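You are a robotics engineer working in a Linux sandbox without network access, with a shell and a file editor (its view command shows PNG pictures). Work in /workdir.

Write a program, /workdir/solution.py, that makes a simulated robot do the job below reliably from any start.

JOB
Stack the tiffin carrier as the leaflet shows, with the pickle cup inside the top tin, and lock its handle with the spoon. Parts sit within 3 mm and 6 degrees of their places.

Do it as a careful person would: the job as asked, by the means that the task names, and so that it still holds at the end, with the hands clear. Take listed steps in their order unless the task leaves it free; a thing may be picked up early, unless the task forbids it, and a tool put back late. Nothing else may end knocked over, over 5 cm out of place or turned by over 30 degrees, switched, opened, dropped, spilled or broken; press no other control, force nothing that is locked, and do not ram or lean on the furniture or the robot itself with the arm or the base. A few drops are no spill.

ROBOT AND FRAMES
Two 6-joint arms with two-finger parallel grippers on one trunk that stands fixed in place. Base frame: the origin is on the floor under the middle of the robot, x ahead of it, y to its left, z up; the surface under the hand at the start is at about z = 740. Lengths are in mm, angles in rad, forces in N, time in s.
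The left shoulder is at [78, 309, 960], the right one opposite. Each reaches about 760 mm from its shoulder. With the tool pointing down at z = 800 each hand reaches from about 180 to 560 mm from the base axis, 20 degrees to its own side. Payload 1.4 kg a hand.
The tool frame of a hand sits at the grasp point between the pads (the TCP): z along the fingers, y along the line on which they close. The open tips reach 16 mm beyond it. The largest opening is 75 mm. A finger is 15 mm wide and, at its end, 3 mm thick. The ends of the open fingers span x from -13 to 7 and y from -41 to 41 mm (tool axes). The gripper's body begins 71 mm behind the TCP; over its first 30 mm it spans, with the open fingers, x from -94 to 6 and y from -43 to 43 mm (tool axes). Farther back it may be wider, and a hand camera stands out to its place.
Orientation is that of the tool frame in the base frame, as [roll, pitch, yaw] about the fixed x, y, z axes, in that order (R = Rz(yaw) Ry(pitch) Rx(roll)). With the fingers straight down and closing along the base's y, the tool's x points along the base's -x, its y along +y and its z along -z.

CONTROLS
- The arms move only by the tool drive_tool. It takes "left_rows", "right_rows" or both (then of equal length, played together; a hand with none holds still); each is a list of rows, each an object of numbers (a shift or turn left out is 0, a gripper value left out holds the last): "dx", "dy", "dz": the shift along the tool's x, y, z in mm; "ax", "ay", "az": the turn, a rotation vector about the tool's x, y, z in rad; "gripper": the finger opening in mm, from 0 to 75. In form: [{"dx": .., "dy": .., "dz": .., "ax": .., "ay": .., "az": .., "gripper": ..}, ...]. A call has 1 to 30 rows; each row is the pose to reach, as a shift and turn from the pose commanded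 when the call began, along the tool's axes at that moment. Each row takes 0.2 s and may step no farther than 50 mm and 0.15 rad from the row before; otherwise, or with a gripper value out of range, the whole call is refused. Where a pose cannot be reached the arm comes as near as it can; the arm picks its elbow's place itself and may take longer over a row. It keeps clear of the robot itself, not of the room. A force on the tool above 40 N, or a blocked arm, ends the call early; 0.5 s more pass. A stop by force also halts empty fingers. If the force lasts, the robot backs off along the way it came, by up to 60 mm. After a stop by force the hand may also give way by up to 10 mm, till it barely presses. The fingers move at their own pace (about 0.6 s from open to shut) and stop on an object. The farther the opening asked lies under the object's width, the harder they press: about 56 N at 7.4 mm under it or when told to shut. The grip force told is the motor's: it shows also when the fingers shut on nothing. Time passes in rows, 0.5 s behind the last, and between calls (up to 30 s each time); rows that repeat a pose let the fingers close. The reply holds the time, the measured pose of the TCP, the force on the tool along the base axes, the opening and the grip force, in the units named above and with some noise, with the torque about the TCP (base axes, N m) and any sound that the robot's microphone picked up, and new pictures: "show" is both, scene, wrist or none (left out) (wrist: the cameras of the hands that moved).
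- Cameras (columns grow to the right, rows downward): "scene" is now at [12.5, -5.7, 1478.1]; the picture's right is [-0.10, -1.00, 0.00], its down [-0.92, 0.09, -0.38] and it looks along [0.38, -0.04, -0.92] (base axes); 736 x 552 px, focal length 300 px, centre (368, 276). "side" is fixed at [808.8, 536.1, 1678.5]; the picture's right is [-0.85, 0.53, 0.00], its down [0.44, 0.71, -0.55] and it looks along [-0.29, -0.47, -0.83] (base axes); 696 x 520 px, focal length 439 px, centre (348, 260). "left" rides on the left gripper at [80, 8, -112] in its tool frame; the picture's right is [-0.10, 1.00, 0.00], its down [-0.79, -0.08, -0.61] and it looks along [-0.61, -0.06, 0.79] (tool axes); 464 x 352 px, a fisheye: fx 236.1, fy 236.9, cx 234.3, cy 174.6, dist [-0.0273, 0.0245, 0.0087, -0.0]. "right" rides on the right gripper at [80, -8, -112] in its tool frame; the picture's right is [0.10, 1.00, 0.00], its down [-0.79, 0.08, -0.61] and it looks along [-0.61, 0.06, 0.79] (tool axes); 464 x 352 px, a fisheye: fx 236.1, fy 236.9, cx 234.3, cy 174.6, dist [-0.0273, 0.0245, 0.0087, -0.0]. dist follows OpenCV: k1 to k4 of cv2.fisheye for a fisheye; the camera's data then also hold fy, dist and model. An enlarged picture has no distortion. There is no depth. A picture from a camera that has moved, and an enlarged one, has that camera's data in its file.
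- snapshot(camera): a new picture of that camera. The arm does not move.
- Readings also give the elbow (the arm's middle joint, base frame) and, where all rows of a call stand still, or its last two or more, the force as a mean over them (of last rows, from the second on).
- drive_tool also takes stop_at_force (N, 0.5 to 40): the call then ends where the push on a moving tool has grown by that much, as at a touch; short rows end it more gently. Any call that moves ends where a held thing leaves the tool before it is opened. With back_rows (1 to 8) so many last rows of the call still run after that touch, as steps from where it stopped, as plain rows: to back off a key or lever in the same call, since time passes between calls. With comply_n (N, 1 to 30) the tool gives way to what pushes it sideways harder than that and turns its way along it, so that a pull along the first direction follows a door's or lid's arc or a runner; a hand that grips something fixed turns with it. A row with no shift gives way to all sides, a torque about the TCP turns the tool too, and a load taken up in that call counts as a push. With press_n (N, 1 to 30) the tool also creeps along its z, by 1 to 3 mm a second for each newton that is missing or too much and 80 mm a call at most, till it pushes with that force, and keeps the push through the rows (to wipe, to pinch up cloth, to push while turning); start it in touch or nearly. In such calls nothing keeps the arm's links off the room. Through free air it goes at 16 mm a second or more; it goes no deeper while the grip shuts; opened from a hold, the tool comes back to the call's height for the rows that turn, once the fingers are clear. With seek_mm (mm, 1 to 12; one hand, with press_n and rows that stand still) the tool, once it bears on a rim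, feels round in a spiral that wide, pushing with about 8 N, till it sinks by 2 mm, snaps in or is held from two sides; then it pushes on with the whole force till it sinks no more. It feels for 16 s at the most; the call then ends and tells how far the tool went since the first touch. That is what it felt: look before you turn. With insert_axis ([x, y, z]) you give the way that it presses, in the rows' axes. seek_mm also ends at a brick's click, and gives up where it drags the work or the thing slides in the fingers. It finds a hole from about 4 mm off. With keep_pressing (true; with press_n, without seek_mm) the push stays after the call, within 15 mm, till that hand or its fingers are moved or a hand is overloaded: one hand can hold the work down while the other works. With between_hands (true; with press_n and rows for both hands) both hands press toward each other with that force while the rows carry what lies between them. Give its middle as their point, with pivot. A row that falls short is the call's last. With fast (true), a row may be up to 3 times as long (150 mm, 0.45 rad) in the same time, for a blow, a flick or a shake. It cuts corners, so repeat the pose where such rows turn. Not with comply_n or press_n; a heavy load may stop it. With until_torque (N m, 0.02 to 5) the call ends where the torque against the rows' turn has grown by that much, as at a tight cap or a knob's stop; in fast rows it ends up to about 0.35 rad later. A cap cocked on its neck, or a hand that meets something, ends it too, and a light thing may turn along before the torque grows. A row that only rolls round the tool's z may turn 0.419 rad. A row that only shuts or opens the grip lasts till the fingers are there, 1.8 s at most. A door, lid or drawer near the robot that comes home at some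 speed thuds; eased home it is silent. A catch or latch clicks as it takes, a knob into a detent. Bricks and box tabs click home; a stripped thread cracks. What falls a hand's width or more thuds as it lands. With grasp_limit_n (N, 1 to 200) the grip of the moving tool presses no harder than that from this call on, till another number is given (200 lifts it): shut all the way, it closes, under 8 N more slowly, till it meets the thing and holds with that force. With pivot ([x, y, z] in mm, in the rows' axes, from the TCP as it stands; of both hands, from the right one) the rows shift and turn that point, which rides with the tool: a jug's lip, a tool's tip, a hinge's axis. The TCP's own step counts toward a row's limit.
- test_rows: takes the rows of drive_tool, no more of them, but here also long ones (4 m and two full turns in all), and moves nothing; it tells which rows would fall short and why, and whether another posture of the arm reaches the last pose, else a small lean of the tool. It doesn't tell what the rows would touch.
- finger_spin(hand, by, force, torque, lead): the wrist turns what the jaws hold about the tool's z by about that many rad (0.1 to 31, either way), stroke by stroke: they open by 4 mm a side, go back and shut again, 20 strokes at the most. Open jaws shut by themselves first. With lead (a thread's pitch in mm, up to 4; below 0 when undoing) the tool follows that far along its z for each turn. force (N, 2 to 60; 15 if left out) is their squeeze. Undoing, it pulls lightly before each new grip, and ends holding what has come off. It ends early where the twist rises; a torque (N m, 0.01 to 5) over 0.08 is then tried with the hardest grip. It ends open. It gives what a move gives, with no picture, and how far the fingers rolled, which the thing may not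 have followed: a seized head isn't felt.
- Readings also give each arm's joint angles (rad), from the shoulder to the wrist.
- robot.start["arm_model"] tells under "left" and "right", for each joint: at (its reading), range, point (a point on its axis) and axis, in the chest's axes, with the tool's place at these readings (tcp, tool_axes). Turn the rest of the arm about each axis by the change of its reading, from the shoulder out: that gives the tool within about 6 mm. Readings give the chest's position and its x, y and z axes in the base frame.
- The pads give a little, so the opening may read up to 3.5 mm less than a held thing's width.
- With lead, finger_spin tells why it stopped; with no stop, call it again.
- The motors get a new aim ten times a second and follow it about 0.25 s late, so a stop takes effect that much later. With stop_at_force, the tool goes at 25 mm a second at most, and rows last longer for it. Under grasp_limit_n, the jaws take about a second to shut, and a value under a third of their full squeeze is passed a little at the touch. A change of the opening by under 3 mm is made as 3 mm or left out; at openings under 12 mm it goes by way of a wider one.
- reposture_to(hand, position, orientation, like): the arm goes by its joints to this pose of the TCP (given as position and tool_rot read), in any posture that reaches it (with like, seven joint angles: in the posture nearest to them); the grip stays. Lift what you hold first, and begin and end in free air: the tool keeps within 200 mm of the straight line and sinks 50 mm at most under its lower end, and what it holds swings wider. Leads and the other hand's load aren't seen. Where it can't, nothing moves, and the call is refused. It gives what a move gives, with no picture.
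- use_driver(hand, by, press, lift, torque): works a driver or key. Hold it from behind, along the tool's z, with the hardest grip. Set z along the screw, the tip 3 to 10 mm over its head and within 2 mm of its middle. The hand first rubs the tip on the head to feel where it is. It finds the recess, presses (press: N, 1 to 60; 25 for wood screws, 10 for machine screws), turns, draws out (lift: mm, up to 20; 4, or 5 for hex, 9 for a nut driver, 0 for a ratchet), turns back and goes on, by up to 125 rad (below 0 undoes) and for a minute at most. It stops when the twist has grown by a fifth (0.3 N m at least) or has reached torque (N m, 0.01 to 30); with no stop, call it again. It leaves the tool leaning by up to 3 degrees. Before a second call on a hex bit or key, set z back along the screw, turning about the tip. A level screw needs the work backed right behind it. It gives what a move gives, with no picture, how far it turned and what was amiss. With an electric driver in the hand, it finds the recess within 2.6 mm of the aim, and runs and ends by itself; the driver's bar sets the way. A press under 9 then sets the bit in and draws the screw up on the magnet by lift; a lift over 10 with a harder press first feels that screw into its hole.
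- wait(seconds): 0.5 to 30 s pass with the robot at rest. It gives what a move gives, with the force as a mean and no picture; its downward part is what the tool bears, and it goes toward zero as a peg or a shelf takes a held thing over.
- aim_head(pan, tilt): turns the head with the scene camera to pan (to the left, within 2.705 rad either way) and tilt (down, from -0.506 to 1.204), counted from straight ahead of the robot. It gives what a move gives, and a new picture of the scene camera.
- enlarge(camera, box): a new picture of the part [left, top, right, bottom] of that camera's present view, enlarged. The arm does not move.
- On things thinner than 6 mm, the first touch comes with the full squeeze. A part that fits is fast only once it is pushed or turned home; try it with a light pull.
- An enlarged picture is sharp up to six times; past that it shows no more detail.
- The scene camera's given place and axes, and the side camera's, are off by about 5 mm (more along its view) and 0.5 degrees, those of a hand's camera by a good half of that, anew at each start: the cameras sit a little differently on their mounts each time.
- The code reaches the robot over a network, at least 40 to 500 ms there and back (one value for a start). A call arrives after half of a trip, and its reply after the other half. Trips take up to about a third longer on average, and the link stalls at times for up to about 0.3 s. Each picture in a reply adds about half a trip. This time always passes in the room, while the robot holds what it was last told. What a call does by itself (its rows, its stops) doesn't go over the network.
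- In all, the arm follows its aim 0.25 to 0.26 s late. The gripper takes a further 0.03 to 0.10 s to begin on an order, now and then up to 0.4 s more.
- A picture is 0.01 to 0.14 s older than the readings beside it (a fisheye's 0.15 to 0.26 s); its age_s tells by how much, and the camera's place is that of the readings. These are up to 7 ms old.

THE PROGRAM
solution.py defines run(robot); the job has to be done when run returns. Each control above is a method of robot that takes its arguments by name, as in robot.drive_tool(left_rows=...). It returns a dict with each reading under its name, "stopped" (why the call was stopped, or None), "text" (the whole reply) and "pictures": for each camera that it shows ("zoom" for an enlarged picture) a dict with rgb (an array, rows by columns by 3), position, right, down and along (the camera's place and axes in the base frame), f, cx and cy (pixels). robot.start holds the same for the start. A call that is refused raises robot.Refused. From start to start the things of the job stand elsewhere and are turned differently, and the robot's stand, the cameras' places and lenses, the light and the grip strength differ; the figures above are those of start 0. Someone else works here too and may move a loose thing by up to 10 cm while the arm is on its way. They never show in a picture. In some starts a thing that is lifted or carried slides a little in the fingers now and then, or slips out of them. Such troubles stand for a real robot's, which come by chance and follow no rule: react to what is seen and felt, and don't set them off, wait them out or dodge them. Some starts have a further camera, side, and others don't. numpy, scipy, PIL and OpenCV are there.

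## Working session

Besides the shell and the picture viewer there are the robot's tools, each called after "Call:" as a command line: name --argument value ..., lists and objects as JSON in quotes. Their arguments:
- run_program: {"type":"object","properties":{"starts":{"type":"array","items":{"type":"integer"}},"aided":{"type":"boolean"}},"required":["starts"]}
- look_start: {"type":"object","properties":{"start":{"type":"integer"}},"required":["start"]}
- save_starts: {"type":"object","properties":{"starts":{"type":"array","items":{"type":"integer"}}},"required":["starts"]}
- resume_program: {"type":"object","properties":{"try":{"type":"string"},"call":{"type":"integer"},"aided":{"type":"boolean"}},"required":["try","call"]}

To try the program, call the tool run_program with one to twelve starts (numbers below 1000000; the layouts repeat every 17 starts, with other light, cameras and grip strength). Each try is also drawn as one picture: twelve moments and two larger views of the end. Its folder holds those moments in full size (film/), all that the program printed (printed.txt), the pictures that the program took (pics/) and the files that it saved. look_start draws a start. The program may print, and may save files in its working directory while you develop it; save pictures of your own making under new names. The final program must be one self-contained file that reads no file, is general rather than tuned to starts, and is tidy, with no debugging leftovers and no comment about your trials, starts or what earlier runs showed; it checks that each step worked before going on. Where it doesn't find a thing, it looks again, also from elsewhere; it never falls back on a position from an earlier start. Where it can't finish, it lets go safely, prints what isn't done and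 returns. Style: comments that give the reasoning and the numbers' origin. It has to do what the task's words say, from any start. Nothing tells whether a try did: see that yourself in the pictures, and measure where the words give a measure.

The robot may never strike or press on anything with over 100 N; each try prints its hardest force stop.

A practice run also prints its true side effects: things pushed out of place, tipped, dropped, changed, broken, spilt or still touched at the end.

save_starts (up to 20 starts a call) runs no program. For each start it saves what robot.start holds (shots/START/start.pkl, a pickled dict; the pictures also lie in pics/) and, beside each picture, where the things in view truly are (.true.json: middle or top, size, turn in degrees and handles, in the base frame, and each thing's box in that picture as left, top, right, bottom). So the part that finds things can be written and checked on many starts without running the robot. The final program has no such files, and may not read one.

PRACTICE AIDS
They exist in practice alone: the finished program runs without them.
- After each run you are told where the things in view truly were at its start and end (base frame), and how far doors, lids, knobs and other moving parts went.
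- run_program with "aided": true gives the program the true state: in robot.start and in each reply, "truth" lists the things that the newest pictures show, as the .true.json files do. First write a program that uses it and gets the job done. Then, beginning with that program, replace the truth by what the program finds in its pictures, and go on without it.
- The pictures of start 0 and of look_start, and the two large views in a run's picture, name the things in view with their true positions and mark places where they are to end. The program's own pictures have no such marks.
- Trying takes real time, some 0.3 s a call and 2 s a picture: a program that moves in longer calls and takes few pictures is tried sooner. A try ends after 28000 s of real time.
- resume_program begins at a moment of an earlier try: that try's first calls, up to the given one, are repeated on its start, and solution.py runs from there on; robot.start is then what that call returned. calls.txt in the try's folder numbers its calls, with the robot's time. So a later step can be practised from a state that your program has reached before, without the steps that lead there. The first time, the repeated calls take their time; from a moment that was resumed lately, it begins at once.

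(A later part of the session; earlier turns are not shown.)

```bash
cd /workdir; cat src/50_bench.py
```

```text
# ------------------------------------------------------------------- bench
# The leaflet's steps, each with the height of the seated part's foot over the table.

LAYERS = [("tin", 5.0), ("lid", 35.3), ("tin", 51.4), ("lid", 81.7), ("tin", 97.8),
          ("cup", 102.5), ("lid", 128.1), ("handle", 148.1)]
# The spoon lies on the windows' sills; the leaflet shows its shank centred on the stack.
SPOON_SEAT = pose((20, 0, SILL + SHANK_RADIUS))
PLATE = corners((35, 0, 850), (128, 445, 0))  # hides the table's near edge from the head


def hanging(pitch):
    """From its seat, the spoon with its bowl sunk till the first window's top holds it."""
    corner = np.array([POST_X - 1.5, 0, SILL + WINDOW]) - SPOON_SEAT[:3, 3]
    return pose(corner, rot(pitch * Y)) @ pose((-corner[0], 0, -SHANK_RADIUS))


def settled(place):
    """The pose of the spoon in the posts, with its roll put right.

    The bowl's underside adds to its outline, so the head reads the roll a little high. The shank
    lies on one of its twelve flats, unless it is level and leans on the windows' sides.
    """
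    roll = 0.88 * roll_of(place) - DEG
    off_flat = wrap(roll - 15 * DEG, 30 * DEG)
    if abs(off_flat) < 2.5 * DEG or abs(place[2, 0]) > 5 * DEG:
        roll -= off_flat
    return place @ pose(0 * X, rot((roll - roll_of(place)) * X))


class Part:
    def __init__(self, kind, place):
        self.kind, self.place = kind, place

    @property
    def body(self):
        return apply(self.place, part_body(self.kind))

    @property
    def out_from_plate(self):
        """The shift that it needs in order to rise past the robot's plate."""
        return X * max(PLATE_FRONT + 37 - self.body[:, 0].min(), 0) / 2

    def distance(self, place):
        return norm(self.place[:2, 3] - place[:2, 3])


class Bench:
    """What is known of the table: where the parts are, and what the arms must keep off."""

    def __init__(self, rig):
        self.rig = rig
        self.frame, self.loose = None, []
        self.layers = []  # the seated parts, in the frame's axes
        self.plan = Plan(rig.overview())
        self.table = self.plan.table_bounds()
        if self.table is None:
            raise Setback("the table isn't in view")
        # Walls may stand just beyond the table's edges.
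        _, far, right, left = self.table
        self.fixtures = ROBOT + [block(far + 30, 2000, -2000, 2000, 0, 2000),
                                 block(-500, 2000, -2000, right - 40, 0, 2000),
                                 block(-500, 2000, left + 40, 2000, 0, 2000)]
        self.rest = []  # the spoon's rest, taken to be under the spoon where that is first seen

    @property
    def stack(self):
        return [Part(part.kind, self.frame.place @ part.place) for part in self.layers]

    def solids(self, without=None):
        """Obstacles: everything but one part."""
        parts = [part for part in [self.frame, *self.stack, *self.loose]
                 if part not in (None, without)]
        rest = [] if without and without.kind == "spoon" else self.rest
        return self.fixtures + rest + [solid for part in parts
                                       for solid in part_solids(part.kind, part.place)]

    def stack_body(self, layers):
        """In the frame's axes, what so many layers hide of it; its posts stand outside them."""
        tops = [z + HEIGHT[kind] for kind, z in LAYERS[:layers] if kind in ("tin", "lid")]
        return [drum(RADIUS["tin"] + 0.5, 8, max(tops))] if tops else []

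    def hiders(self, part):
        """In the part's axes, the bodies of the stack that may stand in front of it."""
        if part is self.frame:
            return self.stack_body(len(self.layers))
        if part.kind != "spoon" or part.place[2, 3] < TABLE + 100:
            return []
        bodies = [corners((x, 0, 165), (2, 7.5, 12)) for x in (-POST_X, POST_X)]
        bodies += [corners((0, 0, 190), (10, 33, 5)), corners((0, -28, 172), (10, 5, 19))]  # arch
        return [apply(inv(part.place) @ self.frame.place, body) for body in bodies]

    def tin_round(self, part):
        """The stacked tin in which this lid or cup has its foot, or None."""
        return next((tin for tin in self.stack if tin.kind == "tin" and part.kind in ROUND
                     and tin.distance(part.place) < 40
                     and 0 < part.place[2, 3] - tin.place[2, 3] < HEIGHT["tin"]), None)

    def model(self, part, close=False):
        """Which edges a part shows depends on what is round it, and on how close the camera is."""
        low = part.place[2, 3] < TABLE + 45
        if part.kind == "spoon" and low and close:
            return "spoon on table"
        if part.kind == "tin" and low and not close and self.frame.distance(part.place) < 30:
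            return "tin on frame"
        return part.kind + " in tin" * bool(self.tin_round(part))

    def examine(self, kind, guess, span=22, spread=STANDING, turn=None, riders=(), camera="scene"):
        """A close look at what may be a part."""
        view = self.rig.enlarged(camera, Part(kind, guess).body, span + 14)
        turn = turn or (90 * DEG if kind in ("tin", "frame") else 8 * DEG)
        lying = np.eye(4)
        if kind == "spoon":
            beside = np.array(list(itertools.product(range(-35, 26, 12), (-11, 11), [-8])))
            on_rest = view.shows_wood(apply(guess, beside)).mean() > 0.2  # one side may be hidden
            lying = ON_REST if on_rest else OFF_REST
            guess = standing(kind, guess, view.eye, lying=lying)
        close = camera != "scene"
        fit = locate(self.model(Part(kind, guess), close), guess, view, span, spread, turn, riders,
                     [] if close else [PLATE])
        if close:  # a hand's height and tilt are less sure than the table's
            fit.place = standing(kind, fit.place, view.eye, lying=lying)
        if kind in ("tin", "lid"):  # their rims are alike, so the colour inside has to agree
            inside = view.project(apply(fit.place, ring(35, HEIGHT[kind], 0)[:, :3]))
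            red, green, _ = np.median(sample(view.rgb, inside), axis=0)
            if (green > 1.45 * red) != (kind == "lid"):  # a lid's is twice as strong
                return Fit(guess)
        return fit

    def first_survey(self):
        """Finds the parts and tall things, and corrects the head camera's pose by them.

        The frame's posts show its tilt, and the parts' feet its height.
        """
        self.find_frame(UNLEVELLED)
        self.find_loose(UNLEVELLED)
        eye = self.rig.head[:3, 3]
        fix = pose(eye, turn_onto(self.frame.place[:3, 2], Z)) @ pose(-eye)
        feet = [(fix @ part.place)[2, 3] for part in [self.frame, *self.loose]
                if part.kind in ("frame", "tin", "lid")]
        fix = shifted(fix, Z * (TABLE - np.median(feet)))
        self.rig.head = self.plan.view.place = fix @ self.rig.head
        for part in [self.frame, *self.loose]:
            part.place = standing(part.kind, fix @ part.place, self.rig.head[:3, 3])
        for near, _, right, left in self.plan.tall_things(self.table):
            self.fixtures.append(block(near, 2000, right, left, TABLE, TABLE + 280))

    def find_loose(self, spread=STANDING):
        """Looks over the table; a part that lies where it was known to isn't examined anew."""
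        self.plan = Plan(self.rig.overview())
        known, self.loose = self.loose, []
        wanted = [kind for kind, _ in LAYERS[len(self.layers):]] + ["spoon"]
        guesses = {kind: self.plan.candidates(kind, wanted.count(kind) + 3)
                   for kind in ("lid", "tin", "handle", "cup", "spoon") if kind in wanted}
        self.loose = [part for part in known
                      if any(part.distance(guess) < 9 for guess in guesses.get(part.kind, ()))]
        for kind in guesses:
            for guess in guesses[kind]:
                if (len(self.parts_of(kind)) < wanted.count(kind)
                        and not self.behind_stack(guess)
                        and all(part.distance(guess) > 30 for part in self.loose)):
                    fit = self.examine(kind, guess, spread=spread)
                    if convincing(kind, fit):
                        self.loose.append(Part(kind, fit.place))
        for part in known:  # one that shows nowhere else may just be hidden
            if (len(self.parts_of(part.kind)) < wanted.count(part.kind)
                    and all(other.distance(part.place) > 30 for other in self.loose)):
                self.loose.append(part)
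        self.note_rest()

    def find_under(self, hand, kind):
        """Looks for a part on the table under a hand's camera."""
        x, y, _ = self.rig.camera(hand)[:3, 3]
        plan = Plan(self.rig.enlarged(hand, corners((x + 70, y, TABLE), (110, 330, 0)), 0))
        for guess in plan.candidates(kind, 3):
            fit = self.examine(kind, guess, spread=FREE, camera=hand)
            if convincing(kind, fit) and self.frame.distance(fit.place) > 60:
                self.loose.append(Part(kind, fit.place))
                break
        self.note_rest()

    def behind_stack(self, place):
        view = self.plan.view
        bodies = self.stack_body(len(self.layers)) + [drum(RADIUS["frame"], 0, 8)]
        return view.covered(view.project(place[None, :3, 3]),
                            [apply(self.frame.place, body) for body in bodies])[0]

    def note_rest(self):
        for spoon in self.parts_of("spoon"):
            self.rest = self.rest or [Solid(spoon.place, (-5, 0, -9), (50, 20, 12))]

    def parts_of(self, kind):
        return [part for part in self.loose if part.kind == kind]

    def forget(self, part):
        self.loose = [other for other in self.loose if other is not part]

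    def find_frame(self, spread=UPRIGHT):
        """Finds the frame; of its two like poses, that whose y points away from the head."""
        riders = self.stack_body(len(self.layers) + 1) if self.frame else []
        best = self.frame and self.examine("frame", self.frame.place, 20, spread, 30 * DEG, riders)
        if not best or best.share < 0.62:
            # It is new to us or has been moved: whatever tops it shows where to look.
            self.plan = Plan(self.rig.overview())
            tops = [("frame", 0.0)] + [layer for layer in LAYERS[:len(self.layers) + 1]
                                       if layer[0] in ("tin", "lid")]
            for kind, lift in tops[-2:] if self.frame else tops[:1]:
                for guess in self.plan.candidates(kind, 5, lift):
                    if not best or best.share < 0.8:
                        fit = self.examine("frame", shifted(guess, -Z * lift), 22, spread,
                                           riders=riders)
                        best = fit if not best or fit.seen > best.seen else best
        if not best or not best.good:
            raise Setback("the frame isn't in view")
        place = matched("frame", best.place, self.facing_head(best.place[:3, 3]))
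        self.frame = self.frame or Part("frame", place)
        self.frame.place = place

    def facing_head(self, spot):
        x, y, _ = spot - self.rig.head[:3, 3]
        return level(spot, np.arctan2(y, x) - np.pi / 2)

    def seat(self):
        """Where the next layer belongs. A tin has some play, and its lid and cup go by it."""
        kind, z = LAYERS[len(self.layers)]
        tins = [part.place[:3, 3] * [1, 1, 0] for part in self.layers if part.kind == "tin"]
        play = tins[-1] * {"lid": 1, "cup": 0.5}.get(kind, 0) if tins else 0 * Z
        return self.frame.place @ pose(play + Z * z)

    def next_layer(self):
        """The next layer's part if it is on the stack, well seated or not; else None."""
        kind, seat = LAYERS[len(self.layers)][0], self.seat()
        span, spread = (32, spreads(50, 1, 1, 1)) if kind == "cup" else (15, FREE)
        for lift in (0,) if kind == "cup" else (0, 22):
            fit = self.examine(kind, shifted(seat, Z * lift), span, spread, 20 * DEG)
            if (fit.share > 0.6 and self.frame.distance(fit.place) < span
                    and fit.place[2, 3] > seat[2, 3] - 8):
                return Part(kind, matched(kind, fit.place, seat))
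        return None

    def accept(self, part):
        """Counts the next layer's part as stacked if it is well within 3 mm and 6 degrees."""
        seat = self.seat()
        shift, turn = offset(seat, part.place)
        # Distance is what the camera judges worst, so the place is taken at the seat's height.
        place = standing(part.kind, part.place, self.rig.head[:3, 3], seat[2, 3])
        # Only the cup is free to stand off centre; what is down and level is held by its seat.
        seated = (norm(offset(seat, place)[0]) < (1.8 if part.kind == "cup" else 3.8)
                  and shift[2] < (5 if part.kind == "handle" else 2.5)  # black looks 2 mm nearer
                  and norm(turn[:2]) < (2.5 if part.kind == "handle" else 1.6) * DEG)
        if seated:
            self.layers.append(Part(part.kind, inv(self.frame.place) @ place))
        return seated

    def cup_has_slid(self):
        """If the cup is on top, looks whether it is still in place; if not, it is next again."""
        if not self.layers or self.layers[-1].kind != "cup":
            return False
        self.layers.pop()
        cup = self.next_layer()
        return not (cup and self.accept(cup))

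    def spoon_seat(self):
        return self.frame.place @ SPOON_SEAT

    def spoon_in_posts(self):
        """The spoon if it is in a post's window, home or not; else None."""
        seat, best = self.spoon_seat(), Fit(None)
        # Through one window only, it hangs over the handle's end, and may tip the handle too.
        lies = [(seat @ pose(short * X), spreads(50, 0.3, 0.3, 5, roll=8)) for short in (3, 27)]
        lies += [(seat @ hanging(pitch * DEG) @ pose(short * X), spreads(50, 2, 3, 5, roll=8))
                 for pitch in (17, 26) for short in (45, 68)]
        view = self.rig.enlarged("scene", np.vstack([Part("spoon", g).body for g, _ in lies]), 15)
        for rolls in ((-15, 0, 15), (-45, 45), (-75, 75)):  # the likeliest first
            for (guess, spread), roll in itertools.product(lies, rolls):
                bodies = [apply(guess, body) for body in self.hiders(Part("spoon", guess))]
                guess = guess @ pose(0 * X, rot(roll * DEG * X))
                fit = locate("spoon", guess, view, 18, spread, 10 * DEG, bodies=bodies)
                guess = guess @ pose((inv(guess) @ fit.place)[0, 3] * X)  # slid through the window
                fit = refine(fit.place, [("spoon", view, bodies)], spread, (1.6, 1.0, 0.8), guess)
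                best = fit if fit.seen > best.seen and fit.place[2, 2] > 0 else best
            if best.share > 0.8:
                break
        return Part("spoon", settled(best.place)) if convincing("spoon", best) else None

    def free_spots(self, part, keep_off):
        """Places of bare table with room for the part, 190 mm or more from keep_off."""
        room = norm(part_body(part.kind)[:, :2]).max() + 22
        spots = np.stack(np.meshgrid(Plan.XS, Plan.YS, [TABLE], indexing="ij"), -1)[::6, ::6, 0]
        x, y = spots[..., 0], spots[..., 1]
        # A tin's wall mirrors the table and passes for it, so the known parts are kept off too.
        free = np.minimum.reduce([self.plan.free_radius()[::6, ::6]] + [
            solid.distance(spots) for other in [self.frame, *self.loose] if other is not part
            for solid in part_solids(other.kind, other.place)])
        return spots[(250 < x) & (x < 620) & (abs(y) < 640)
                     & (norm(spots[..., :2] - keep_off[:2, 3]) > 190)
                     & ((free > room) | (norm(spots[..., :2] - part.place[:2, 3]) < 13))]


def convincing(kind, fit):
    """Other things pass for a rim far more easily than for the handle or the spoon."""
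    return fit.share > {"handle": 0.48, "spoon": 0.55}.get(kind, 0.68) and fit.seen > 0.45


def standing(kind, place, eye, floor=TABLE, lying=None):
    """The pose slid along the line of sight till the part stands level on a floor."""
    if lying is None:
        lying = np.eye(4) if kind != "spoon" else ON_REST if place[2, 3] > TABLE + 10 else OFF_REST
    rim = Z * HEIGHT[kind] * (kind in RADIUS)
    middle = apply(place, rim[None])[0]
    middle += (middle - eye) * (floor + lying[2, 3] - place[2, 3]) / (middle - eye)[2]
    return level((*middle[:2], floor), yaw_of(place)) @ lying


def matched(kind, place, other):
    """Of the poses that look alike by the part's symmetry, the one turned most like other."""
    turn = wrap(yaw_of(other) - yaw_of(place))
    return spun(place, turn if kind in ROUND else np.round(turn / np.pi) * np.pi)
```

```bash
cd /workdir; cat src/20_vision.py
```

```text
# ------------------------------------------------------------------- parts
# Sizes measured on enlarged pictures. A part's origin is the middle of its foot, with x
# along the posts, lugs or slots; the spoon's is the middle of its axis, x toward the bowl.

TABLE = 740.0
POST_X, POST_TOP = 58.3, 177.0
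SILL, WINDOW = 155.0, 7.5  # the lower edge and the side of each post's square window
HEIGHT = {"frame": 8.0, "tin": 48.0, "lid": 20.0, "cup": 23.0, "handle": 46.0, "spoon": 7.0}
RADIUS = {"frame": 60.0, "tin": 55.0, "lid": 55.0, "cup": 23.0}
ROUND = ("lid", "cup")
SHANK_RADIUS, BOWL = 2.5, 79.0
ON_REST = pose(21 * Z, rot(15 * DEG * X))  # how the spoon lies over the table, on its rest
OFF_REST = pose(4.5 * Z, rot(-DEG * Y))

# Colour layers in which an edge is looked for; ANY takes a step either way in any of them.
PALE, TEAL, BRIGHT, BLACK, STEEL, GREY, ANY = range(7)

# An edge model is an array with a row for each sample: its point, half the stretch of edge
# that it stands for, the direction in which its layer falls, and the layer.


def edge_rows(points, along, falling, layer):
    points = np.atleast_2d(points)
    columns = [np.broadcast_to(v, points.shape) for v in (points, along, falling)]
    return np.column_stack(columns + [np.full(len(points), layer)])


def ring(radius, z, layer, falling=1, count=60):
    angles = (np.arange(count) + 0.5) * 2 * np.pi / count
    out = np.column_stack([np.cos(angles), np.sin(angles), np.zeros(count)])
    along = np.cross(Z, out) * min(1.5, np.pi * radius / count)
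    return edge_rows(out * radius + Z * z, along, out * falling, layer)


def line(a, b, falling, layer, count):
    a, b = np.asarray(a, float), np.asarray(b, float)
    shares = (np.arange(count) + 0.5) / count
    return edge_rows(a + np.outer(shares, b - a), (b - a) * 0.35 / count, falling, layer)


def toward(edges, eye):
    """For samples on an upright wall round the z axis: how squarely it faces the eye."""
    return np.sum(unit(edges[:, :2]) * unit(eye - edges[:, :3])[:, :2], axis=1)


def box_outline(middle, half, eye, layer, spacing, rounding=0.0, axes=(0, 1, 2)):
    """The edges of a box that form its outline as seen from the eye."""
    rows = [np.zeros((0, 10))]
    core = np.asarray(half, float) - rounding
    for axis, s, t in itertools.product(axes, (-1, 1), (-1, 1)):
        along, one, other = np.roll(np.eye(3), -axis, axis=0) * [[1], [s], [t]]
        centre = middle + (one + other) * core
        if ((eye - centre) @ one > 0) != ((eye - centre) @ other > 0):
            out = unit(np.cross(along, eye - centre))
            out *= np.sign(out @ (one + other))
            centre = centre + rounding * out
            count = int(2 * core[axis] / spacing)
            if count:
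                rows.append(line(centre - along * core, centre + along * core, out, layer, count))
    return np.vstack(rows)


def sight_meets_box(points, eye, middle, half):
    sight = points - eye
    sight[np.abs(sight) < 1e-9] = 1e-9
    a, b = (np.subtract(middle, half) - eye) / sight, (np.add(middle, half) - eye) / sight
    return np.minimum(a, b).max(axis=1) < np.maximum(a, b).min(axis=1)


def frame_edges(eye):
    rows = [EDGES["frame base"](eye)]
    for x in (-POST_X, POST_X):
        # The posts mirror the table, so their sides are faint; their flat tips shine.
        rows.append(box_outline(np.array([x, 0, 90]), (1.5, 7, 73), eye, ANY, 14, axes=(2,)))
        for s in (-1, 1):
            edge = x + 0.7 * s
            rows.append(line((edge, -3, POST_TOP), (edge, 3, POST_TOP), s * X, PALE, 3))
            rows.append(line((x - 0.5, 3 * s, POST_TOP), (x + 0.5, 3 * s, POST_TOP),
                             s * Y, PALE, 3))
    return np.vstack(rows)


def radius_at_rim(edges, eye):
    """How far from a tin's axis the sight to each sample passes the height of its rim."""
    sight = eye - edges[:, :3]
    share = (HEIGHT["tin"] - edges[:, 2:3]) / np.maximum(sight[:, 2:], 1)
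    return norm(edges[:, :2] + share * sight[:, :2])


def tin_edges(eye):
    lugs = []
    for s, t in itertools.product((-1, 1), repeat=2):
        lugs.append(line((56 * s, 8.2 * t, 42), (64 * s, 8.2 * t, 42), -t * Y, PALE, 3))
        lugs.append(line((56 * s, 11.2 * t, 42), (64 * s, 11.2 * t, 42), t * Y, PALE, 3))
        lugs.append(line((64 * s, 8.2 * t, 42), (64 * s, 11.2 * t, 42), s * X, PALE, 1))
    lugs = np.vstack(lugs)
    return np.vstack([ring(RADIUS["tin"], HEIGHT["tin"], PALE, count=80),
                      lugs[radius_at_rim(lugs, eye) > 56]])


def lowest_tin_edges(eye):
    """Its wall mirrors the frame's base and drowns the near rim; a dark step in its floor serves."""
    edges = tin_edges(eye)
    step = np.vstack([ring(45, 5.7, BRIGHT, count=48), ring(46.1, 6.9, BRIGHT, -1, count=48)])
    return np.vstack([edges[(edges[:, 2] < HEIGHT["tin"]) | (toward(edges, eye) < 0.1)],
                      step[radius_at_rim(step, eye) < 51.5]])


def lid_edges(eye):
    """The flange's top: against what lies behind it on the far side, else against shade."""
    far, near = ring(55.1, 20, TEAL), ring(55.2, 20, BRIGHT)
    inner, knob = ring(49.4, 20, BRIGHT, falling=-1, count=40), ring(10, 14.3, BRIGHT, count=16)
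    return np.vstack([far[toward(far, eye) < 0.08], near[toward(near, eye) >= 0.08],
                      inner[toward(inner, eye) < -0.1], knob[toward(knob, eye) > 0.1]])


def seated_lid_edges(eye):
    """From low down, the tin's bright rim outshines the flange's top; its foot shows better."""
    far, near = ring(55.1, 20, TEAL), ring(55, 17.7, TEAL)
    inner, knob = ring(49.4, 20, BRIGHT, falling=-1, count=48), ring(10, 14.3, BRIGHT, count=16)
    return np.vstack([far[toward(far, eye) < 0], near[toward(near, eye) >= 0],
                      inner, knob[toward(knob, eye) > 0.1]])


def handle_edges(eye):
    boxes = [((0, 0, 2.5), (55, 13.8, 2.5), 0.5), ((0, 0, 2.5), (8.8, 31.9, 2.5), 0.5),
             ((0, 0, 41.5), (8.8, 31.8, 4.5), 3.2)]
    for s in (-1, 1):
        boxes += [((65.85 * s, 0, 2.5), (4.85, 13.8, 2.5), 0.5),
                  ((0, 28.2 * s, 21), (8.8, 3.5, 17), 1.5)]
        boxes += [((58 * s, 10.9 * t, 2.5), (3, 2.9, 2.5), 0.5) for t in (-1, 1)]
    edges = np.vstack([box_outline(np.array(middle), half, eye, BLACK, 4.2, rounding)
                       for middle, half, rounding in boxes])
    beside = edges[:, :3] + 1.6 * edges[:, 6:9]
    covered = [sight_meets_box(beside, eye, middle, half) for middle, half, _ in boxes]
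    edges = edges[~np.any(covered, axis=0)]
    # Only the arch's short ends tell the roll, so they weigh more.
    ends = edges[(np.abs(edges[:, 1]) > 25) & (edges[:, 3] != 0)]
    return np.vstack([edges, ends, ends])


def finger_edges(_):
    """The outline of the wide-open fingertips in their own hand's camera, in tool axes."""
    rows = []
    for s in (-1, 1):
        rows += [line((5, 38.2 * s, 16), (5, 40.4 * s, 16), Z, BLACK, 4),
                 line((5, 40.7 * s, 15), (5, 45.3 * s, -10), s * Y, BLACK, 8),
                 line((4, 37.75 * s, 16), (-7, 37.9 * s, 16), Z, BLACK, 3),
                 line((-10, 37.9 * s, 14), (-33.6, 37.9 * s, -20), -X, BLACK, 12)]
    return np.vstack(rows)


def shank_edges(eye):
    rise = np.arctan2(eye[2], eye[1])
    across = np.array([0, -np.sin(rise), np.cos(rise)])
    rows = [line(-100 * X - 0.4 * across, -100 * X + 0.4 * across, -X, STEEL, 2)]
    for s in (-1, 1):
        side = np.vstack([line((-100, 0.7, 0), (-94, SHANK_RADIUS, 0), s * across, STEEL, 2),
                          line((-94, SHANK_RADIUS, 0), (56, SHANK_RADIUS, 0), s * across, STEEL, 22)])
        # The shank is a mirror. Seen squarely, it is grey only where it throws the sight above
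        # the horizon; seen lengthwise, it is grey from side to side.
        lengthwise = np.abs(unit(eye - side[:, :3])[:, 0]) ** 3
        share = s * lengthwise + (1 - lengthwise) * np.sin((s + 1) * np.pi / 4 - rise / 2)
        for column in (1, 4):
            side[:, column:column + 2] = np.outer(side[:, column] * share, across[1:])
        rows.append(side)
    return np.vstack(rows)


def spoon_edges(eye):
    bowl = ring(1, 0.3, STEEL, count=36)
    bowl[:, :6] *= [21, 14, 1, 14, 9, 0]
    bowl[:, 0] += BOWL
    return np.vstack([shank_edges(eye), bowl[bowl[:, 0] > 59.5]])


def lying_spoon_edges(eye):
    """From close by, the top of the bowl's rim shows. Only the tip tells the pitch, so it weighs more."""
    edges = spoon_edges(eye)
    edges[edges[:, 0] > 59.5, 2] = 1.2
    edges[:, 9] = GREY
    return np.vstack([edges, edges[:2], edges[:2]])


# A model's name begins with its part's kind.
EDGES = {"frame": frame_edges, "frame base": lambda _: ring(RADIUS["frame"], HEIGHT["frame"], PALE),
         "tin": tin_edges, "tin on frame": lowest_tin_edges,
         "lid": lid_edges, "lid in tin": seated_lid_edges,
         "cup": lambda _: ring(RADIUS["cup"], HEIGHT["cup"], PALE, count=48),
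         "cup in tin": lambda _: ring(RADIUS["cup"], HEIGHT["cup"], BRIGHT, falling=-1, count=48),
         "handle": handle_edges, "spoon": spoon_edges, "spoon shank": shank_edges,
         "spoon on table": lying_spoon_edges, "fingers": finger_edges}

# ------------------------------------------------------------------ vision


def camera_place(picture):
    axes = np.column_stack([picture["right"], picture["down"], picture["along"]])
    return pose(picture["position"], Rotation.from_matrix(axes).as_matrix())


TABLE_COLOUR = np.array([100, 67, 60])  # a dull red, as the cameras show it on average


def is_table(rgb):
    r, g, b = np.moveaxis(rgb, -1, 0)
    return (g < 0.8 * r) & (g < 1.33 * b)


def table_colour(rgb):
    table = rgb[::4, ::4][is_table(rgb[::4, ::4])]
    return np.median(table, axis=0) if len(table) > 200 else TABLE_COLOUR


def white_balance(picture):
    """The gains that take a camera's colour cast out, going by the table."""
    gains = TABLE_COLOUR / table_colour(picture["rgb"])
    return np.clip(gains / gains[0], 0.8, 1.2)


class View:
    """A picture without distortion, its camera's pose, and its colour layers."""

    def __init__(self, picture, place, gains):
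        self.place, self.f = place, picture["f"]
        self.centre = np.array([picture["cx"], picture["cy"]]) - 0.5
        rgb = (picture["rgb"] * gains).astype(np.float32)
        self.size = np.array(rgb.shape[1::-1])
        # Exposure differs between cameras, so the table's red is brought to 100.
        self.table_colour = table_colour(rgb)
        rgb *= 100 / np.clip(self.table_colour[0], 60, 170)
        self.rgb = rgb
        r, g, b = np.moveaxis(rgb, -1, 0)
        light = np.maximum(r, g)
        tint = np.abs(r - g) / (light + 10)  # tells a black part from its shadow
        # A mirror may be white or nearly black, but it is greyer than table, wood and lids.
        # STEEL also counts its brightness, to tell it from the handle and the fingers.
        tinge = np.abs(r - (g + b) / 2) / (light + 10)
        self.layers = np.dstack([1.3 * (g - 0.67 * r), 0.7 * (g - r), g, -0.35 * light - 100 * tint,
                                 25 * np.log(light + 10) - 130 * tinge, -150 * tinge])

    @property
    def eye(self):
        return self.place[:3, 3]

    def project(self, points):
        local = (points - self.eye) @ self.place[:3, :3]
        return self.centre + self.f * local[..., :2] / np.maximum(local[..., 2:], 1.0)

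    def scale_at(self, point):
        """Pixels per millimetre."""
        return self.f / max((point - self.eye) @ self.place[:3, 2], 30.0)

    def shows_wood(self, points):
        """Wood is yellower than the table: its green is a fifth stronger against its blue."""
        _, g, b = (sample(cv2.blur(self.rgb, (5, 5)), self.project(points)) / self.table_colour).T
        return g > 1.09 * b

    def covered(self, pixels, bodies):
        """Which pixels lie outside the picture or within the outline of a convex body."""
        hidden = np.any((pixels < 2) | (pixels > self.size - 3), axis=1)
        for body in bodies:
            hidden |= inside_hull(pixels, self.project(body))
        return hidden


def inside_hull(points, corners):
    hull = cv2.convexHull(corners.astype(np.float32))[:, 0]
    sides, offsets = np.roll(hull, -1, axis=0) - hull, points[:, None] - hull
    return np.all(sides[:, 0] * offsets[..., 1] >= sides[:, 1] * offsets[..., 0], axis=1)


def sample(image, pixels):
    flat = pixels.reshape(pixels.shape[0], -1, 2).astype(np.float32)
    values = cv2.remap(image, flat, None, cv2.INTER_LINEAR, borderMode=cv2.BORDER_REPLICATE)
    return values.reshape(pixels.shape[:-1] + image.shape[2:])


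class Drawn:
    """The edges of a part at a pose as a view would show them, less what bodies hide."""

    def __init__(self, kind, place, view, bodies=()):
        edges = EDGES[kind]((view.eye - place[:3, 3]) @ place[:3, :3])
        self.total = len(edges)
        edges = edges[~view.covered(view.project(apply(place, edges[:, :3])), bodies)]
        self.points, self.layer = apply(place, edges[:, :3]), edges[:, 9].astype(int)
        self.pixels = view.project(self.points)
        self.along = view.project(self.points + edges[:, 3:6] @ place[:3, :3].T) - self.pixels
        falling = view.project(self.points + 0.1 * edges[:, 6:9] @ place[:3, :3].T) - self.pixels
        normal = unit(self.along[:, ::-1] * [1, -1])
        self.normal = normal * np.sign(np.sum(normal * falling, axis=1))[:, None]


def find_steps(view, drawn, reach):
    """Offset (px) and height of the likeliest step across each sample; height 0 if none."""
    pitch, blur = 0.5, 0.9
    kernel = np.arange(-5, 6) * pitch
    kernel = -kernel * np.exp(-0.5 * (kernel / blur) ** 2)
    kernel /= kernel[kernel > 0].sum()
    count = int(reach / pitch) + 7
    offsets = np.arange(-count, count + 1) * pitch
    pixels = (drawn.pixels[:, None, None] + offsets[:, None] * drawn.normal[:, None, None]
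              + np.linspace(-1, 1, 7)[:, None, None] * drawn.along[:, None, None])
    profile = sample(view.layers, pixels).mean(axis=1)
    fall = np.lib.stride_tricks.sliding_window_view(profile, len(kernel), axis=1) @ kernel
    fall = np.dstack([fall, 1.5 * norm(fall[..., :STEEL])])
    rows = np.arange(len(fall))
    fall, offsets = fall[rows, :, drawn.layer], offsets[6:-6]
    before, here, after = fall[:, :-2], fall[:, 1:-1], fall[:, 2:]
    peaks = np.where((here >= before) & (here > after) & (here > 6), here, 0)
    best = np.argmax(np.sqrt(peaks) * np.exp(-0.5 * (offsets / reach) ** 2), axis=1)
    a, b, c = before[rows, best], here[rows, best], after[rows, best]
    fraction = np.clip(0.5 * (c - a) / np.maximum(2 * b - a - c, 1e-6), -0.5, 0.5)
    return offsets[best] + pitch * fraction, peaks[rows, best]


class Fit:
    """A fitted pose; of the samples in view, `share` lie on a step, and `seen` of them all."""

    def __init__(self, place, hits=0.0, shown=1, total=1):
        self.place, self.share, self.seen = place, hits / max(shown, 1), hits / total

    @property
    def good(self):
        return self.share > 0.5 and self.seen > 0.22


def spreads(sideways, height, tilt, turn, roll=None):
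    """How far a guess may be off (mm, degrees): along its own x, y and z, and about them."""
    return np.array([sideways, sideways, height, (roll or tilt) * DEG, tilt * DEG, turn * DEG])


def spread_axes(guess):
    """Takes a shift and turn from the base axes to those of the guess, laid level."""
    return np.kron(np.eye(2), rot(-Z * yaw_of(guess)))


FREE = spreads(50, 12, 8, 15)
UNLEVELLED = spreads(50, 12, 0.6, 15)
STANDING = spreads(50, 0.2, 0.01, 15)
UPRIGHT = spreads(50, 0.4, 0.3, 15)  # for the frame, whose posts show the camera's tilt


def refine(place, sights, spread, reaches, prior=None):
    """Pulls edges onto the steps in (model, view, hiding bodies) triples: robust least squares."""
    prior = place if prior is None else prior
    stiffness = spread_axes(prior).T / np.square(spread) @ spread_axes(prior)
    if sights[0][0].startswith(ROUND):
        stiffness[3:, 3:] += 1e6 * np.outer(prior[:3, 2], prior[:3, 2])  # no spin shows
    for reach in reaches:
        matches, shown, total = [], 0, 0
        for model, view, bodies in sights:
            drawn = Drawn(model, place, view, bodies)
            if len(drawn.pixels) < 8:
                return Fit(place)
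            scale = view.scale_at(drawn.points.mean(axis=0))
            across, height = find_steps(view, drawn, max(reach * scale, 1.5))
            matches.append((view, apply(inv(place), drawn.points), drawn.normal / scale,
                            drawn.pixels + across[:, None] * drawn.normal,
                            np.minimum(height / 18, 1)))
            shown, total = shown + len(across), total + drawn.total
        for _ in range(4):
            astray = np.concatenate(offset(prior, place))
            matrix, pull, hits = stiffness.copy(), -stiffness @ astray, 0.0
            for view, local, normal, found, strength in matches:
                points = apply(place, local)
                pixels = view.project(points)
                miss = np.sum((found - pixels) * normal, axis=1)
                slope = np.column_stack([np.sum((view.project(points + 0.01 * axis) - pixels)
                                                * normal, axis=1) for axis in (X, Y, Z)]) / 0.01
                slope = np.hstack([slope, np.cross(points - place[:3, 3], slope)])
                # Neighbouring samples err together, so each counts as good to 0.4 mm only.
                weight = strength / (1 + (2.5 * miss / reach) ** 2) ** 2 / 0.4**2
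                matrix += slope.T @ (weight[:, None] * slope)
                pull += slope.T @ (weight * miss)
                hits += np.sum((strength > 0) * np.exp(-(miss / 0.6) ** 4))
            step = np.linalg.solve(matrix, pull)
            place = pose(place[:3, 3] + step[:3], rot(step[3:]) @ place[:3, :3])
    return Fit(place, hits, shown, total)


class Slopes:
    """A shrunken picture's gradients, for scoring many poses of a model quickly."""

    def __init__(self, view, cell):
        self.cell = max(cell, 1.0)
        blurred = cv2.GaussianBlur(view.layers, (0, 0), 0.7 * self.cell)
        columns, rows = (np.arange(0, n, self.cell) for n in view.size)
        down, right = np.gradient(sample(blurred, np.dstack(np.meshgrid(columns, rows))),
                                  axis=(0, 1))
        slopes = np.stack([right, down], axis=-1)
        self.slopes = np.pad(slopes[:, :, [PALE, TEAL, BRIGHT, BLACK, STEEL, GREY, BRIGHT]],
                             ((1, 1), (1, 1), (0, 0), (0, 0)))

    def best_shift(self, drawn, span):
        """The best score of the drawn edges within span px either way, and its shift."""
        steps = np.arange(-int(span / self.cell), int(span / self.cell) + 1)
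        cells = np.rint(drawn.pixels / self.cell).astype(int) + 1
        columns = np.clip(cells[:, :1] + steps, 0, self.slopes.shape[1] - 1)[:, None]
        rows = np.clip(cells[:, 1:] + steps, 0, self.slopes.shape[0] - 1)[:, :, None]
        layer = drawn.layer[:, None, None]
        fall = -np.einsum("nijk,nk->nij", self.slopes[rows, columns, layer], drawn.normal)
        score = np.clip(np.where(layer == ANY, np.abs(fall), fall) / 9, -0.3, 1).sum(axis=0)
        row, column = np.unravel_index(np.argmax(score), score.shape)
        return score[row, column] / drawn.total, steps[[column, row]] * self.cell


def spun(place, angle):
    return place @ level((0, 0, 0), angle)


def locate(kind, guess, view, span, spread=FREE, turn=8 * DEG, riders=(), bodies=()):
    """Finds a part within span mm and turn rad of a guess.

    riders are bodies that hide it and go with it (in its axes); bodies stay where they are.
    """
    def hiding(place):
        return [apply(place, body) for body in riders] + list(bodies)

    # Only from close by does a wrong distance matter, and a shift change the part's looks.
    close = norm(guess[:3, 3] - view.eye) < 400 and spread[2] > 5
    depths = np.linspace(-0.75, 0.75, 7 if span > 15 else 3) * span if close else (0,)
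    part = kind.split()[0]
    has_ring = part not in ("handle", "spoon")
    turns = [0] if has_ring else np.linspace(-turn, turn, 2 * int(turn / (2.5 * DEG)) + 1)
    # The search goes by the plainest feature, which is the top or the spoon's bowl.
    pivot = pose(BOWL * X if close and part == "spoon" else HEIGHT.get(part, 0) * Z)
    middle = guess @ pivot
    scale = view.scale_at(middle[:3, 3])
    coarse = Slopes(view, 1.5 * scale)
    for reach in (span, 5) if close else (span,):
        sight, tries = unit(middle[:3, 3] - view.eye), []
        for angle, depth in itertools.product(turns, depths):
            place = shifted(spun(middle, angle) @ inv(pivot), sight * depth)
            drawn = Drawn(kind, place, view, hiding(place))
            if len(drawn.pixels) >= 8:
                score, shift = coarse.best_shift(drawn, reach * scale)
                shift = view.place[:3, :2] @ shift / view.scale_at(middle[:3, 3] + sight * depth)
                if not close:
                    shift -= sight * shift[2] / sight[2]
                tries.append((score, shifted(place, shift), shift))
        tries.sort(key=lambda t: -t[0])
        middle = shifted(middle, tries[0][2]) if tries else middle
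    best = Fit(guess)
    plain = "frame base" if close and kind == "frame" else kind  # near posts catch on anything
    for place in [place for _, place, _ in tries[:3 if has_ring else 6]] + [guess]:
        rough = refine(place, [(plain, view, hiding(place))], spread, (3.5, 2.5, 1.6)).place
        fits = [refine(rough, [(kind, view, hiding(rough))], spread, (1.0, 0.8), place)]
        if turn and part in ("tin", "frame"):
            # The ring is placed; the lugs or posts now tell the turn. That starts afresh from
            # the guess, for an edge may have been drawn to its neighbour.
            ringed = spun(rough, wrap(yaw_of(place) - yaw_of(rough)))
            fine, slack = Slopes(view, 0.7 * scale), 3 * scale * (kind == "frame")
            angle = max(np.arange(-turn, turn, DEG), key=lambda a: fine.best_shift(
                Drawn(kind, spun(ringed, a), view, hiding(ringed)), slack)[0])
            fits.append(refine(spun(ringed, angle), [(kind, view, hiding(ringed))], spread,
                               (2.0, 1.4, 1.0, 0.8), prior=spun(place, angle)))
        if kind == "spoon on table":  # with the bowl placed, the shank is tipped till its end fits
            bowl = rough @ pivot
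            hinge = unit(np.cross(X, (view.eye - bowl[:3, 3]) @ bowl[:3, :3]))
            fits += [refine(bowl @ pose(0 * X, rot(angle * DEG * hinge)) @ inv(pivot),
                            [(kind, view, hiding(rough))], spread, (2.5, 1.6, 1.0, 0.8), place)
                     for angle in (-9, -6, -3, 3, 6, 9)]
        for fit in fits[-1:] if part == "tin" else fits:
            # A fit that strays far beyond the guess's spread has caught something else.
            astray = np.abs(spread_axes(guess) @ np.concatenate(offset(guess, fit.place))) / spread
            if fit.seen > best.seen and astray[2:5].max() < 3.5:
                best = fit
        if best.share > 0.85:
            break
    return best


def shank_shown(places, view, bodies):
    """For each pose of the spoon, how many mm of its shank are greyer than both their sides."""
    points = apply(places, np.outer(np.arange(-96, 54, 5), X))
    across = unit(np.cross(points - view.eye, places[:, None, :3, 0]))
    left, *middle, right = (sample(view.layers, view.project(points + side * across))[..., STEEL]
                            for side in (-3.8, -1.2, 0, 1.2, 3.8))
    ridge = np.max(middle, axis=0) - np.maximum(left, right)
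    hidden = view.covered(view.project(points).reshape(-1, 2), bodies).reshape(ridge.shape)
    return 5 * np.sum(np.clip((ridge - 4) / 14, 0, 1) * ~hidden, axis=1)


def triangulate(place, sights, span, spread):
    """Slides each end of the spoon along the first view's sight till the second view agrees."""
    (_, first, _), (_, second, bodies) = sights
    sight = unit(place[:3, 3] - first.eye)
    hinge = unit(np.cross(sight, place[:3, 0])) / 100  # a mm at the spoon's ends
    steps = np.array(list(itertools.product(np.arange(-span, span + 1), repeat=2)))
    tries = np.array([pose(place[:3, 3] + depth * sight, rot(tip * hinge) @ place[:3, :3])
                      for depth, tip in steps])
    score = shank_shown(tries, second, bodies) * np.exp(-0.1 * (norm(steps * [1, 1.5]) / span) ** 2)
    fit = refine(tries[np.argmax(score)], sights, spread, (2.0, 1.4, 1.0, 0.8), prior=place)
    return fit if shank_shown(fit.place[None], second, bodies)[0] > 22 else Fit(place)


class Plan:
    """A view laid flat on the table, CELL mm to the pixel, with x down the rows."""

    CELL = 3.0
    XS, YS = np.arange(90, 1020, CELL), np.arange(-850, 1000, CELL)
    # Each kind's colour, the height of its plainest face, and its half length and width.
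    SHAPES = {"frame": ("steel", 8, 60, 60), "tin": ("steel", 48, 55, 55),
              "lid": ("teal", 14, 55, 55), "cup": ("steel", 23, 22, 22),
              "handle": ("black", 3, 71, 13), "spoon": ("steel", 20, 100, 14)}

    def __init__(self, view):
        self.view = view
        r, g, b = np.moveaxis(view.rgb, -1, 0)
        grey = np.clip((g / (r + 1) - 0.74) / 0.14, 0, 1) * (g < 1.3 * r) * (g < 1.3 * b)
        colours = {"table": is_table(cv2.GaussianBlur(view.rgb, (0, 0), 1)),
                   "teal": np.clip((g - 1.2 * r) / 15, 0, 1),
                   "steel": grey * np.clip((g - 52) / 20, 0, 1),
                   "black": grey * np.clip((76 - g) / 15, 0, 1)}
        self.colours = {name: image.astype(np.float32) for name, image in colours.items()}

    def flat(self, colour, height=0.0):
        points = np.stack(np.meshgrid(self.XS, self.YS, [TABLE + height], indexing="ij"), -1)
        pixels = self.view.project(points[:, :, 0]).astype(np.float32)
        return cv2.remap(self.colours[colour], pixels, None, cv2.INTER_LINEAR)

    def stencil(self, kind, yaw):
        """Weights that give a shape's mean colour less that of a band round it."""
        _, _, length, width = self.SHAPES[kind]
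        steps = np.arange(-(length + 12) // self.CELL, 1) * self.CELL
        x, y = np.meshgrid(*[np.r_[steps, -steps[-2::-1]]] * 2, indexing="ij")
        x, y = x * np.cos(yaw) + y * np.sin(yaw), y * np.cos(yaw) - x * np.sin(yaw)
        if length == width:
            pieces = [np.hypot(x, y) - length]
        elif kind == "spoon":
            pieces = [np.hypot((x - BOWL) / 1.5, y) - width,
                      np.maximum(np.abs(x + 22) - 76, np.abs(y) - 2.2)]
        else:
            pieces = [np.maximum(np.abs(x) - length, np.abs(y) - width)]
        weights = 0.0
        for outside in pieces:
            inside, band = outside < 0, (outside > 3) & (outside < 10)
            weights += inside / inside.sum() - band / band.sum()
        return (weights / len(pieces)).astype(np.float32)

    def candidates(self, kind, count, lift=0.0):
        """Rough poses of up to count patches shaped and coloured like this kind, best first."""
        colour, height, length, width = self.SHAPES[kind]
        image = self.flat(colour, height + lift)
        yaws = ([0.0] if length == width else
                np.arange(0, 360, 2.5) * DEG if kind == "spoon" else np.arange(0, 180, 5) * DEG)
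        score, best_yaw = np.full(image.shape, -1.0), np.zeros(image.shape)
        for yaw in yaws:
            match = cv2.filter2D(image, -1, self.stencil(kind, yaw))
            best_yaw[match > score] = yaw
            score = np.maximum(score, match)
        # Parts have table round them; patches on the leaflet, the walls and the arms don't.
        side = 2 * int((length + 45) / self.CELL) + 1
        score *= np.minimum(cv2.blur(self.flat("table", height + lift), (side, side)) / 0.3, 1)
        found = []
        while len(found) < count and score.max() > 0.33:
            i, j = np.unravel_index(np.argmax(score), score.shape)
            place = level((self.XS[i], self.YS[j], TABLE + lift), best_yaw[i, j])
            found.append(place @ ON_REST if kind == "spoon" else place)
            score[np.hypot(self.XS[:, None] - self.XS[i], self.YS - self.YS[j]) < length + 20] = -1
        return found

    def patches(self, mask, least_area):
        """Bounds (x from, x to, y from, y to) of the connected patches of a flat mask."""
        _, _, stats, _ = cv2.connectedComponentsWithStats(mask.astype(np.uint8))
        return [(self.XS[i], self.XS[i + rows - 1], self.YS[j], self.YS[j + columns - 1])
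                for j, i, columns, rows, area in stats[1:] if area * self.CELL**2 > least_area]

    def table_bounds(self):
        table = cv2.morphologyEx(self.flat("table"), cv2.MORPH_OPEN, np.ones((5, 5))) > 0.5
        bounds = np.array(self.patches(table, 1500)).reshape(-1, 4)
        if not len(bounds):
            return None
        return bounds[:, 0].min(), bounds[:, 1].max(), bounds[:, 2].min(), bounds[:, 3].max()

    def tall_things(self, table):
        """Bounds of things on the table that are larger than any part, such as the leaflet."""
        side = 2 * int(64 / self.CELL) + 1
        solid = cv2.medianBlur((self.flat("table") < 0.5).astype(np.uint8), 5)
        solid = cv2.morphologyEx(solid, cv2.MORPH_OPEN, np.ones((side, side)))
        solid[(self.XS < 480) | (self.XS > table[1] - 25)] = 0  # nearer are the parked arms
        solid[:, (self.YS < table[2] + 25) | (self.YS > table[3] - 25)] = 0
        return self.patches(solid, 8000)

    def free_radius(self):
        """For each cell, how far it is to anything that isn't bare table."""
        table = cv2.medianBlur((self.flat("table") > 0.5).astype(np.uint8), 3)
        return cv2.distanceTransform(table, cv2.DIST_L2, 5) * self.CELL
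```

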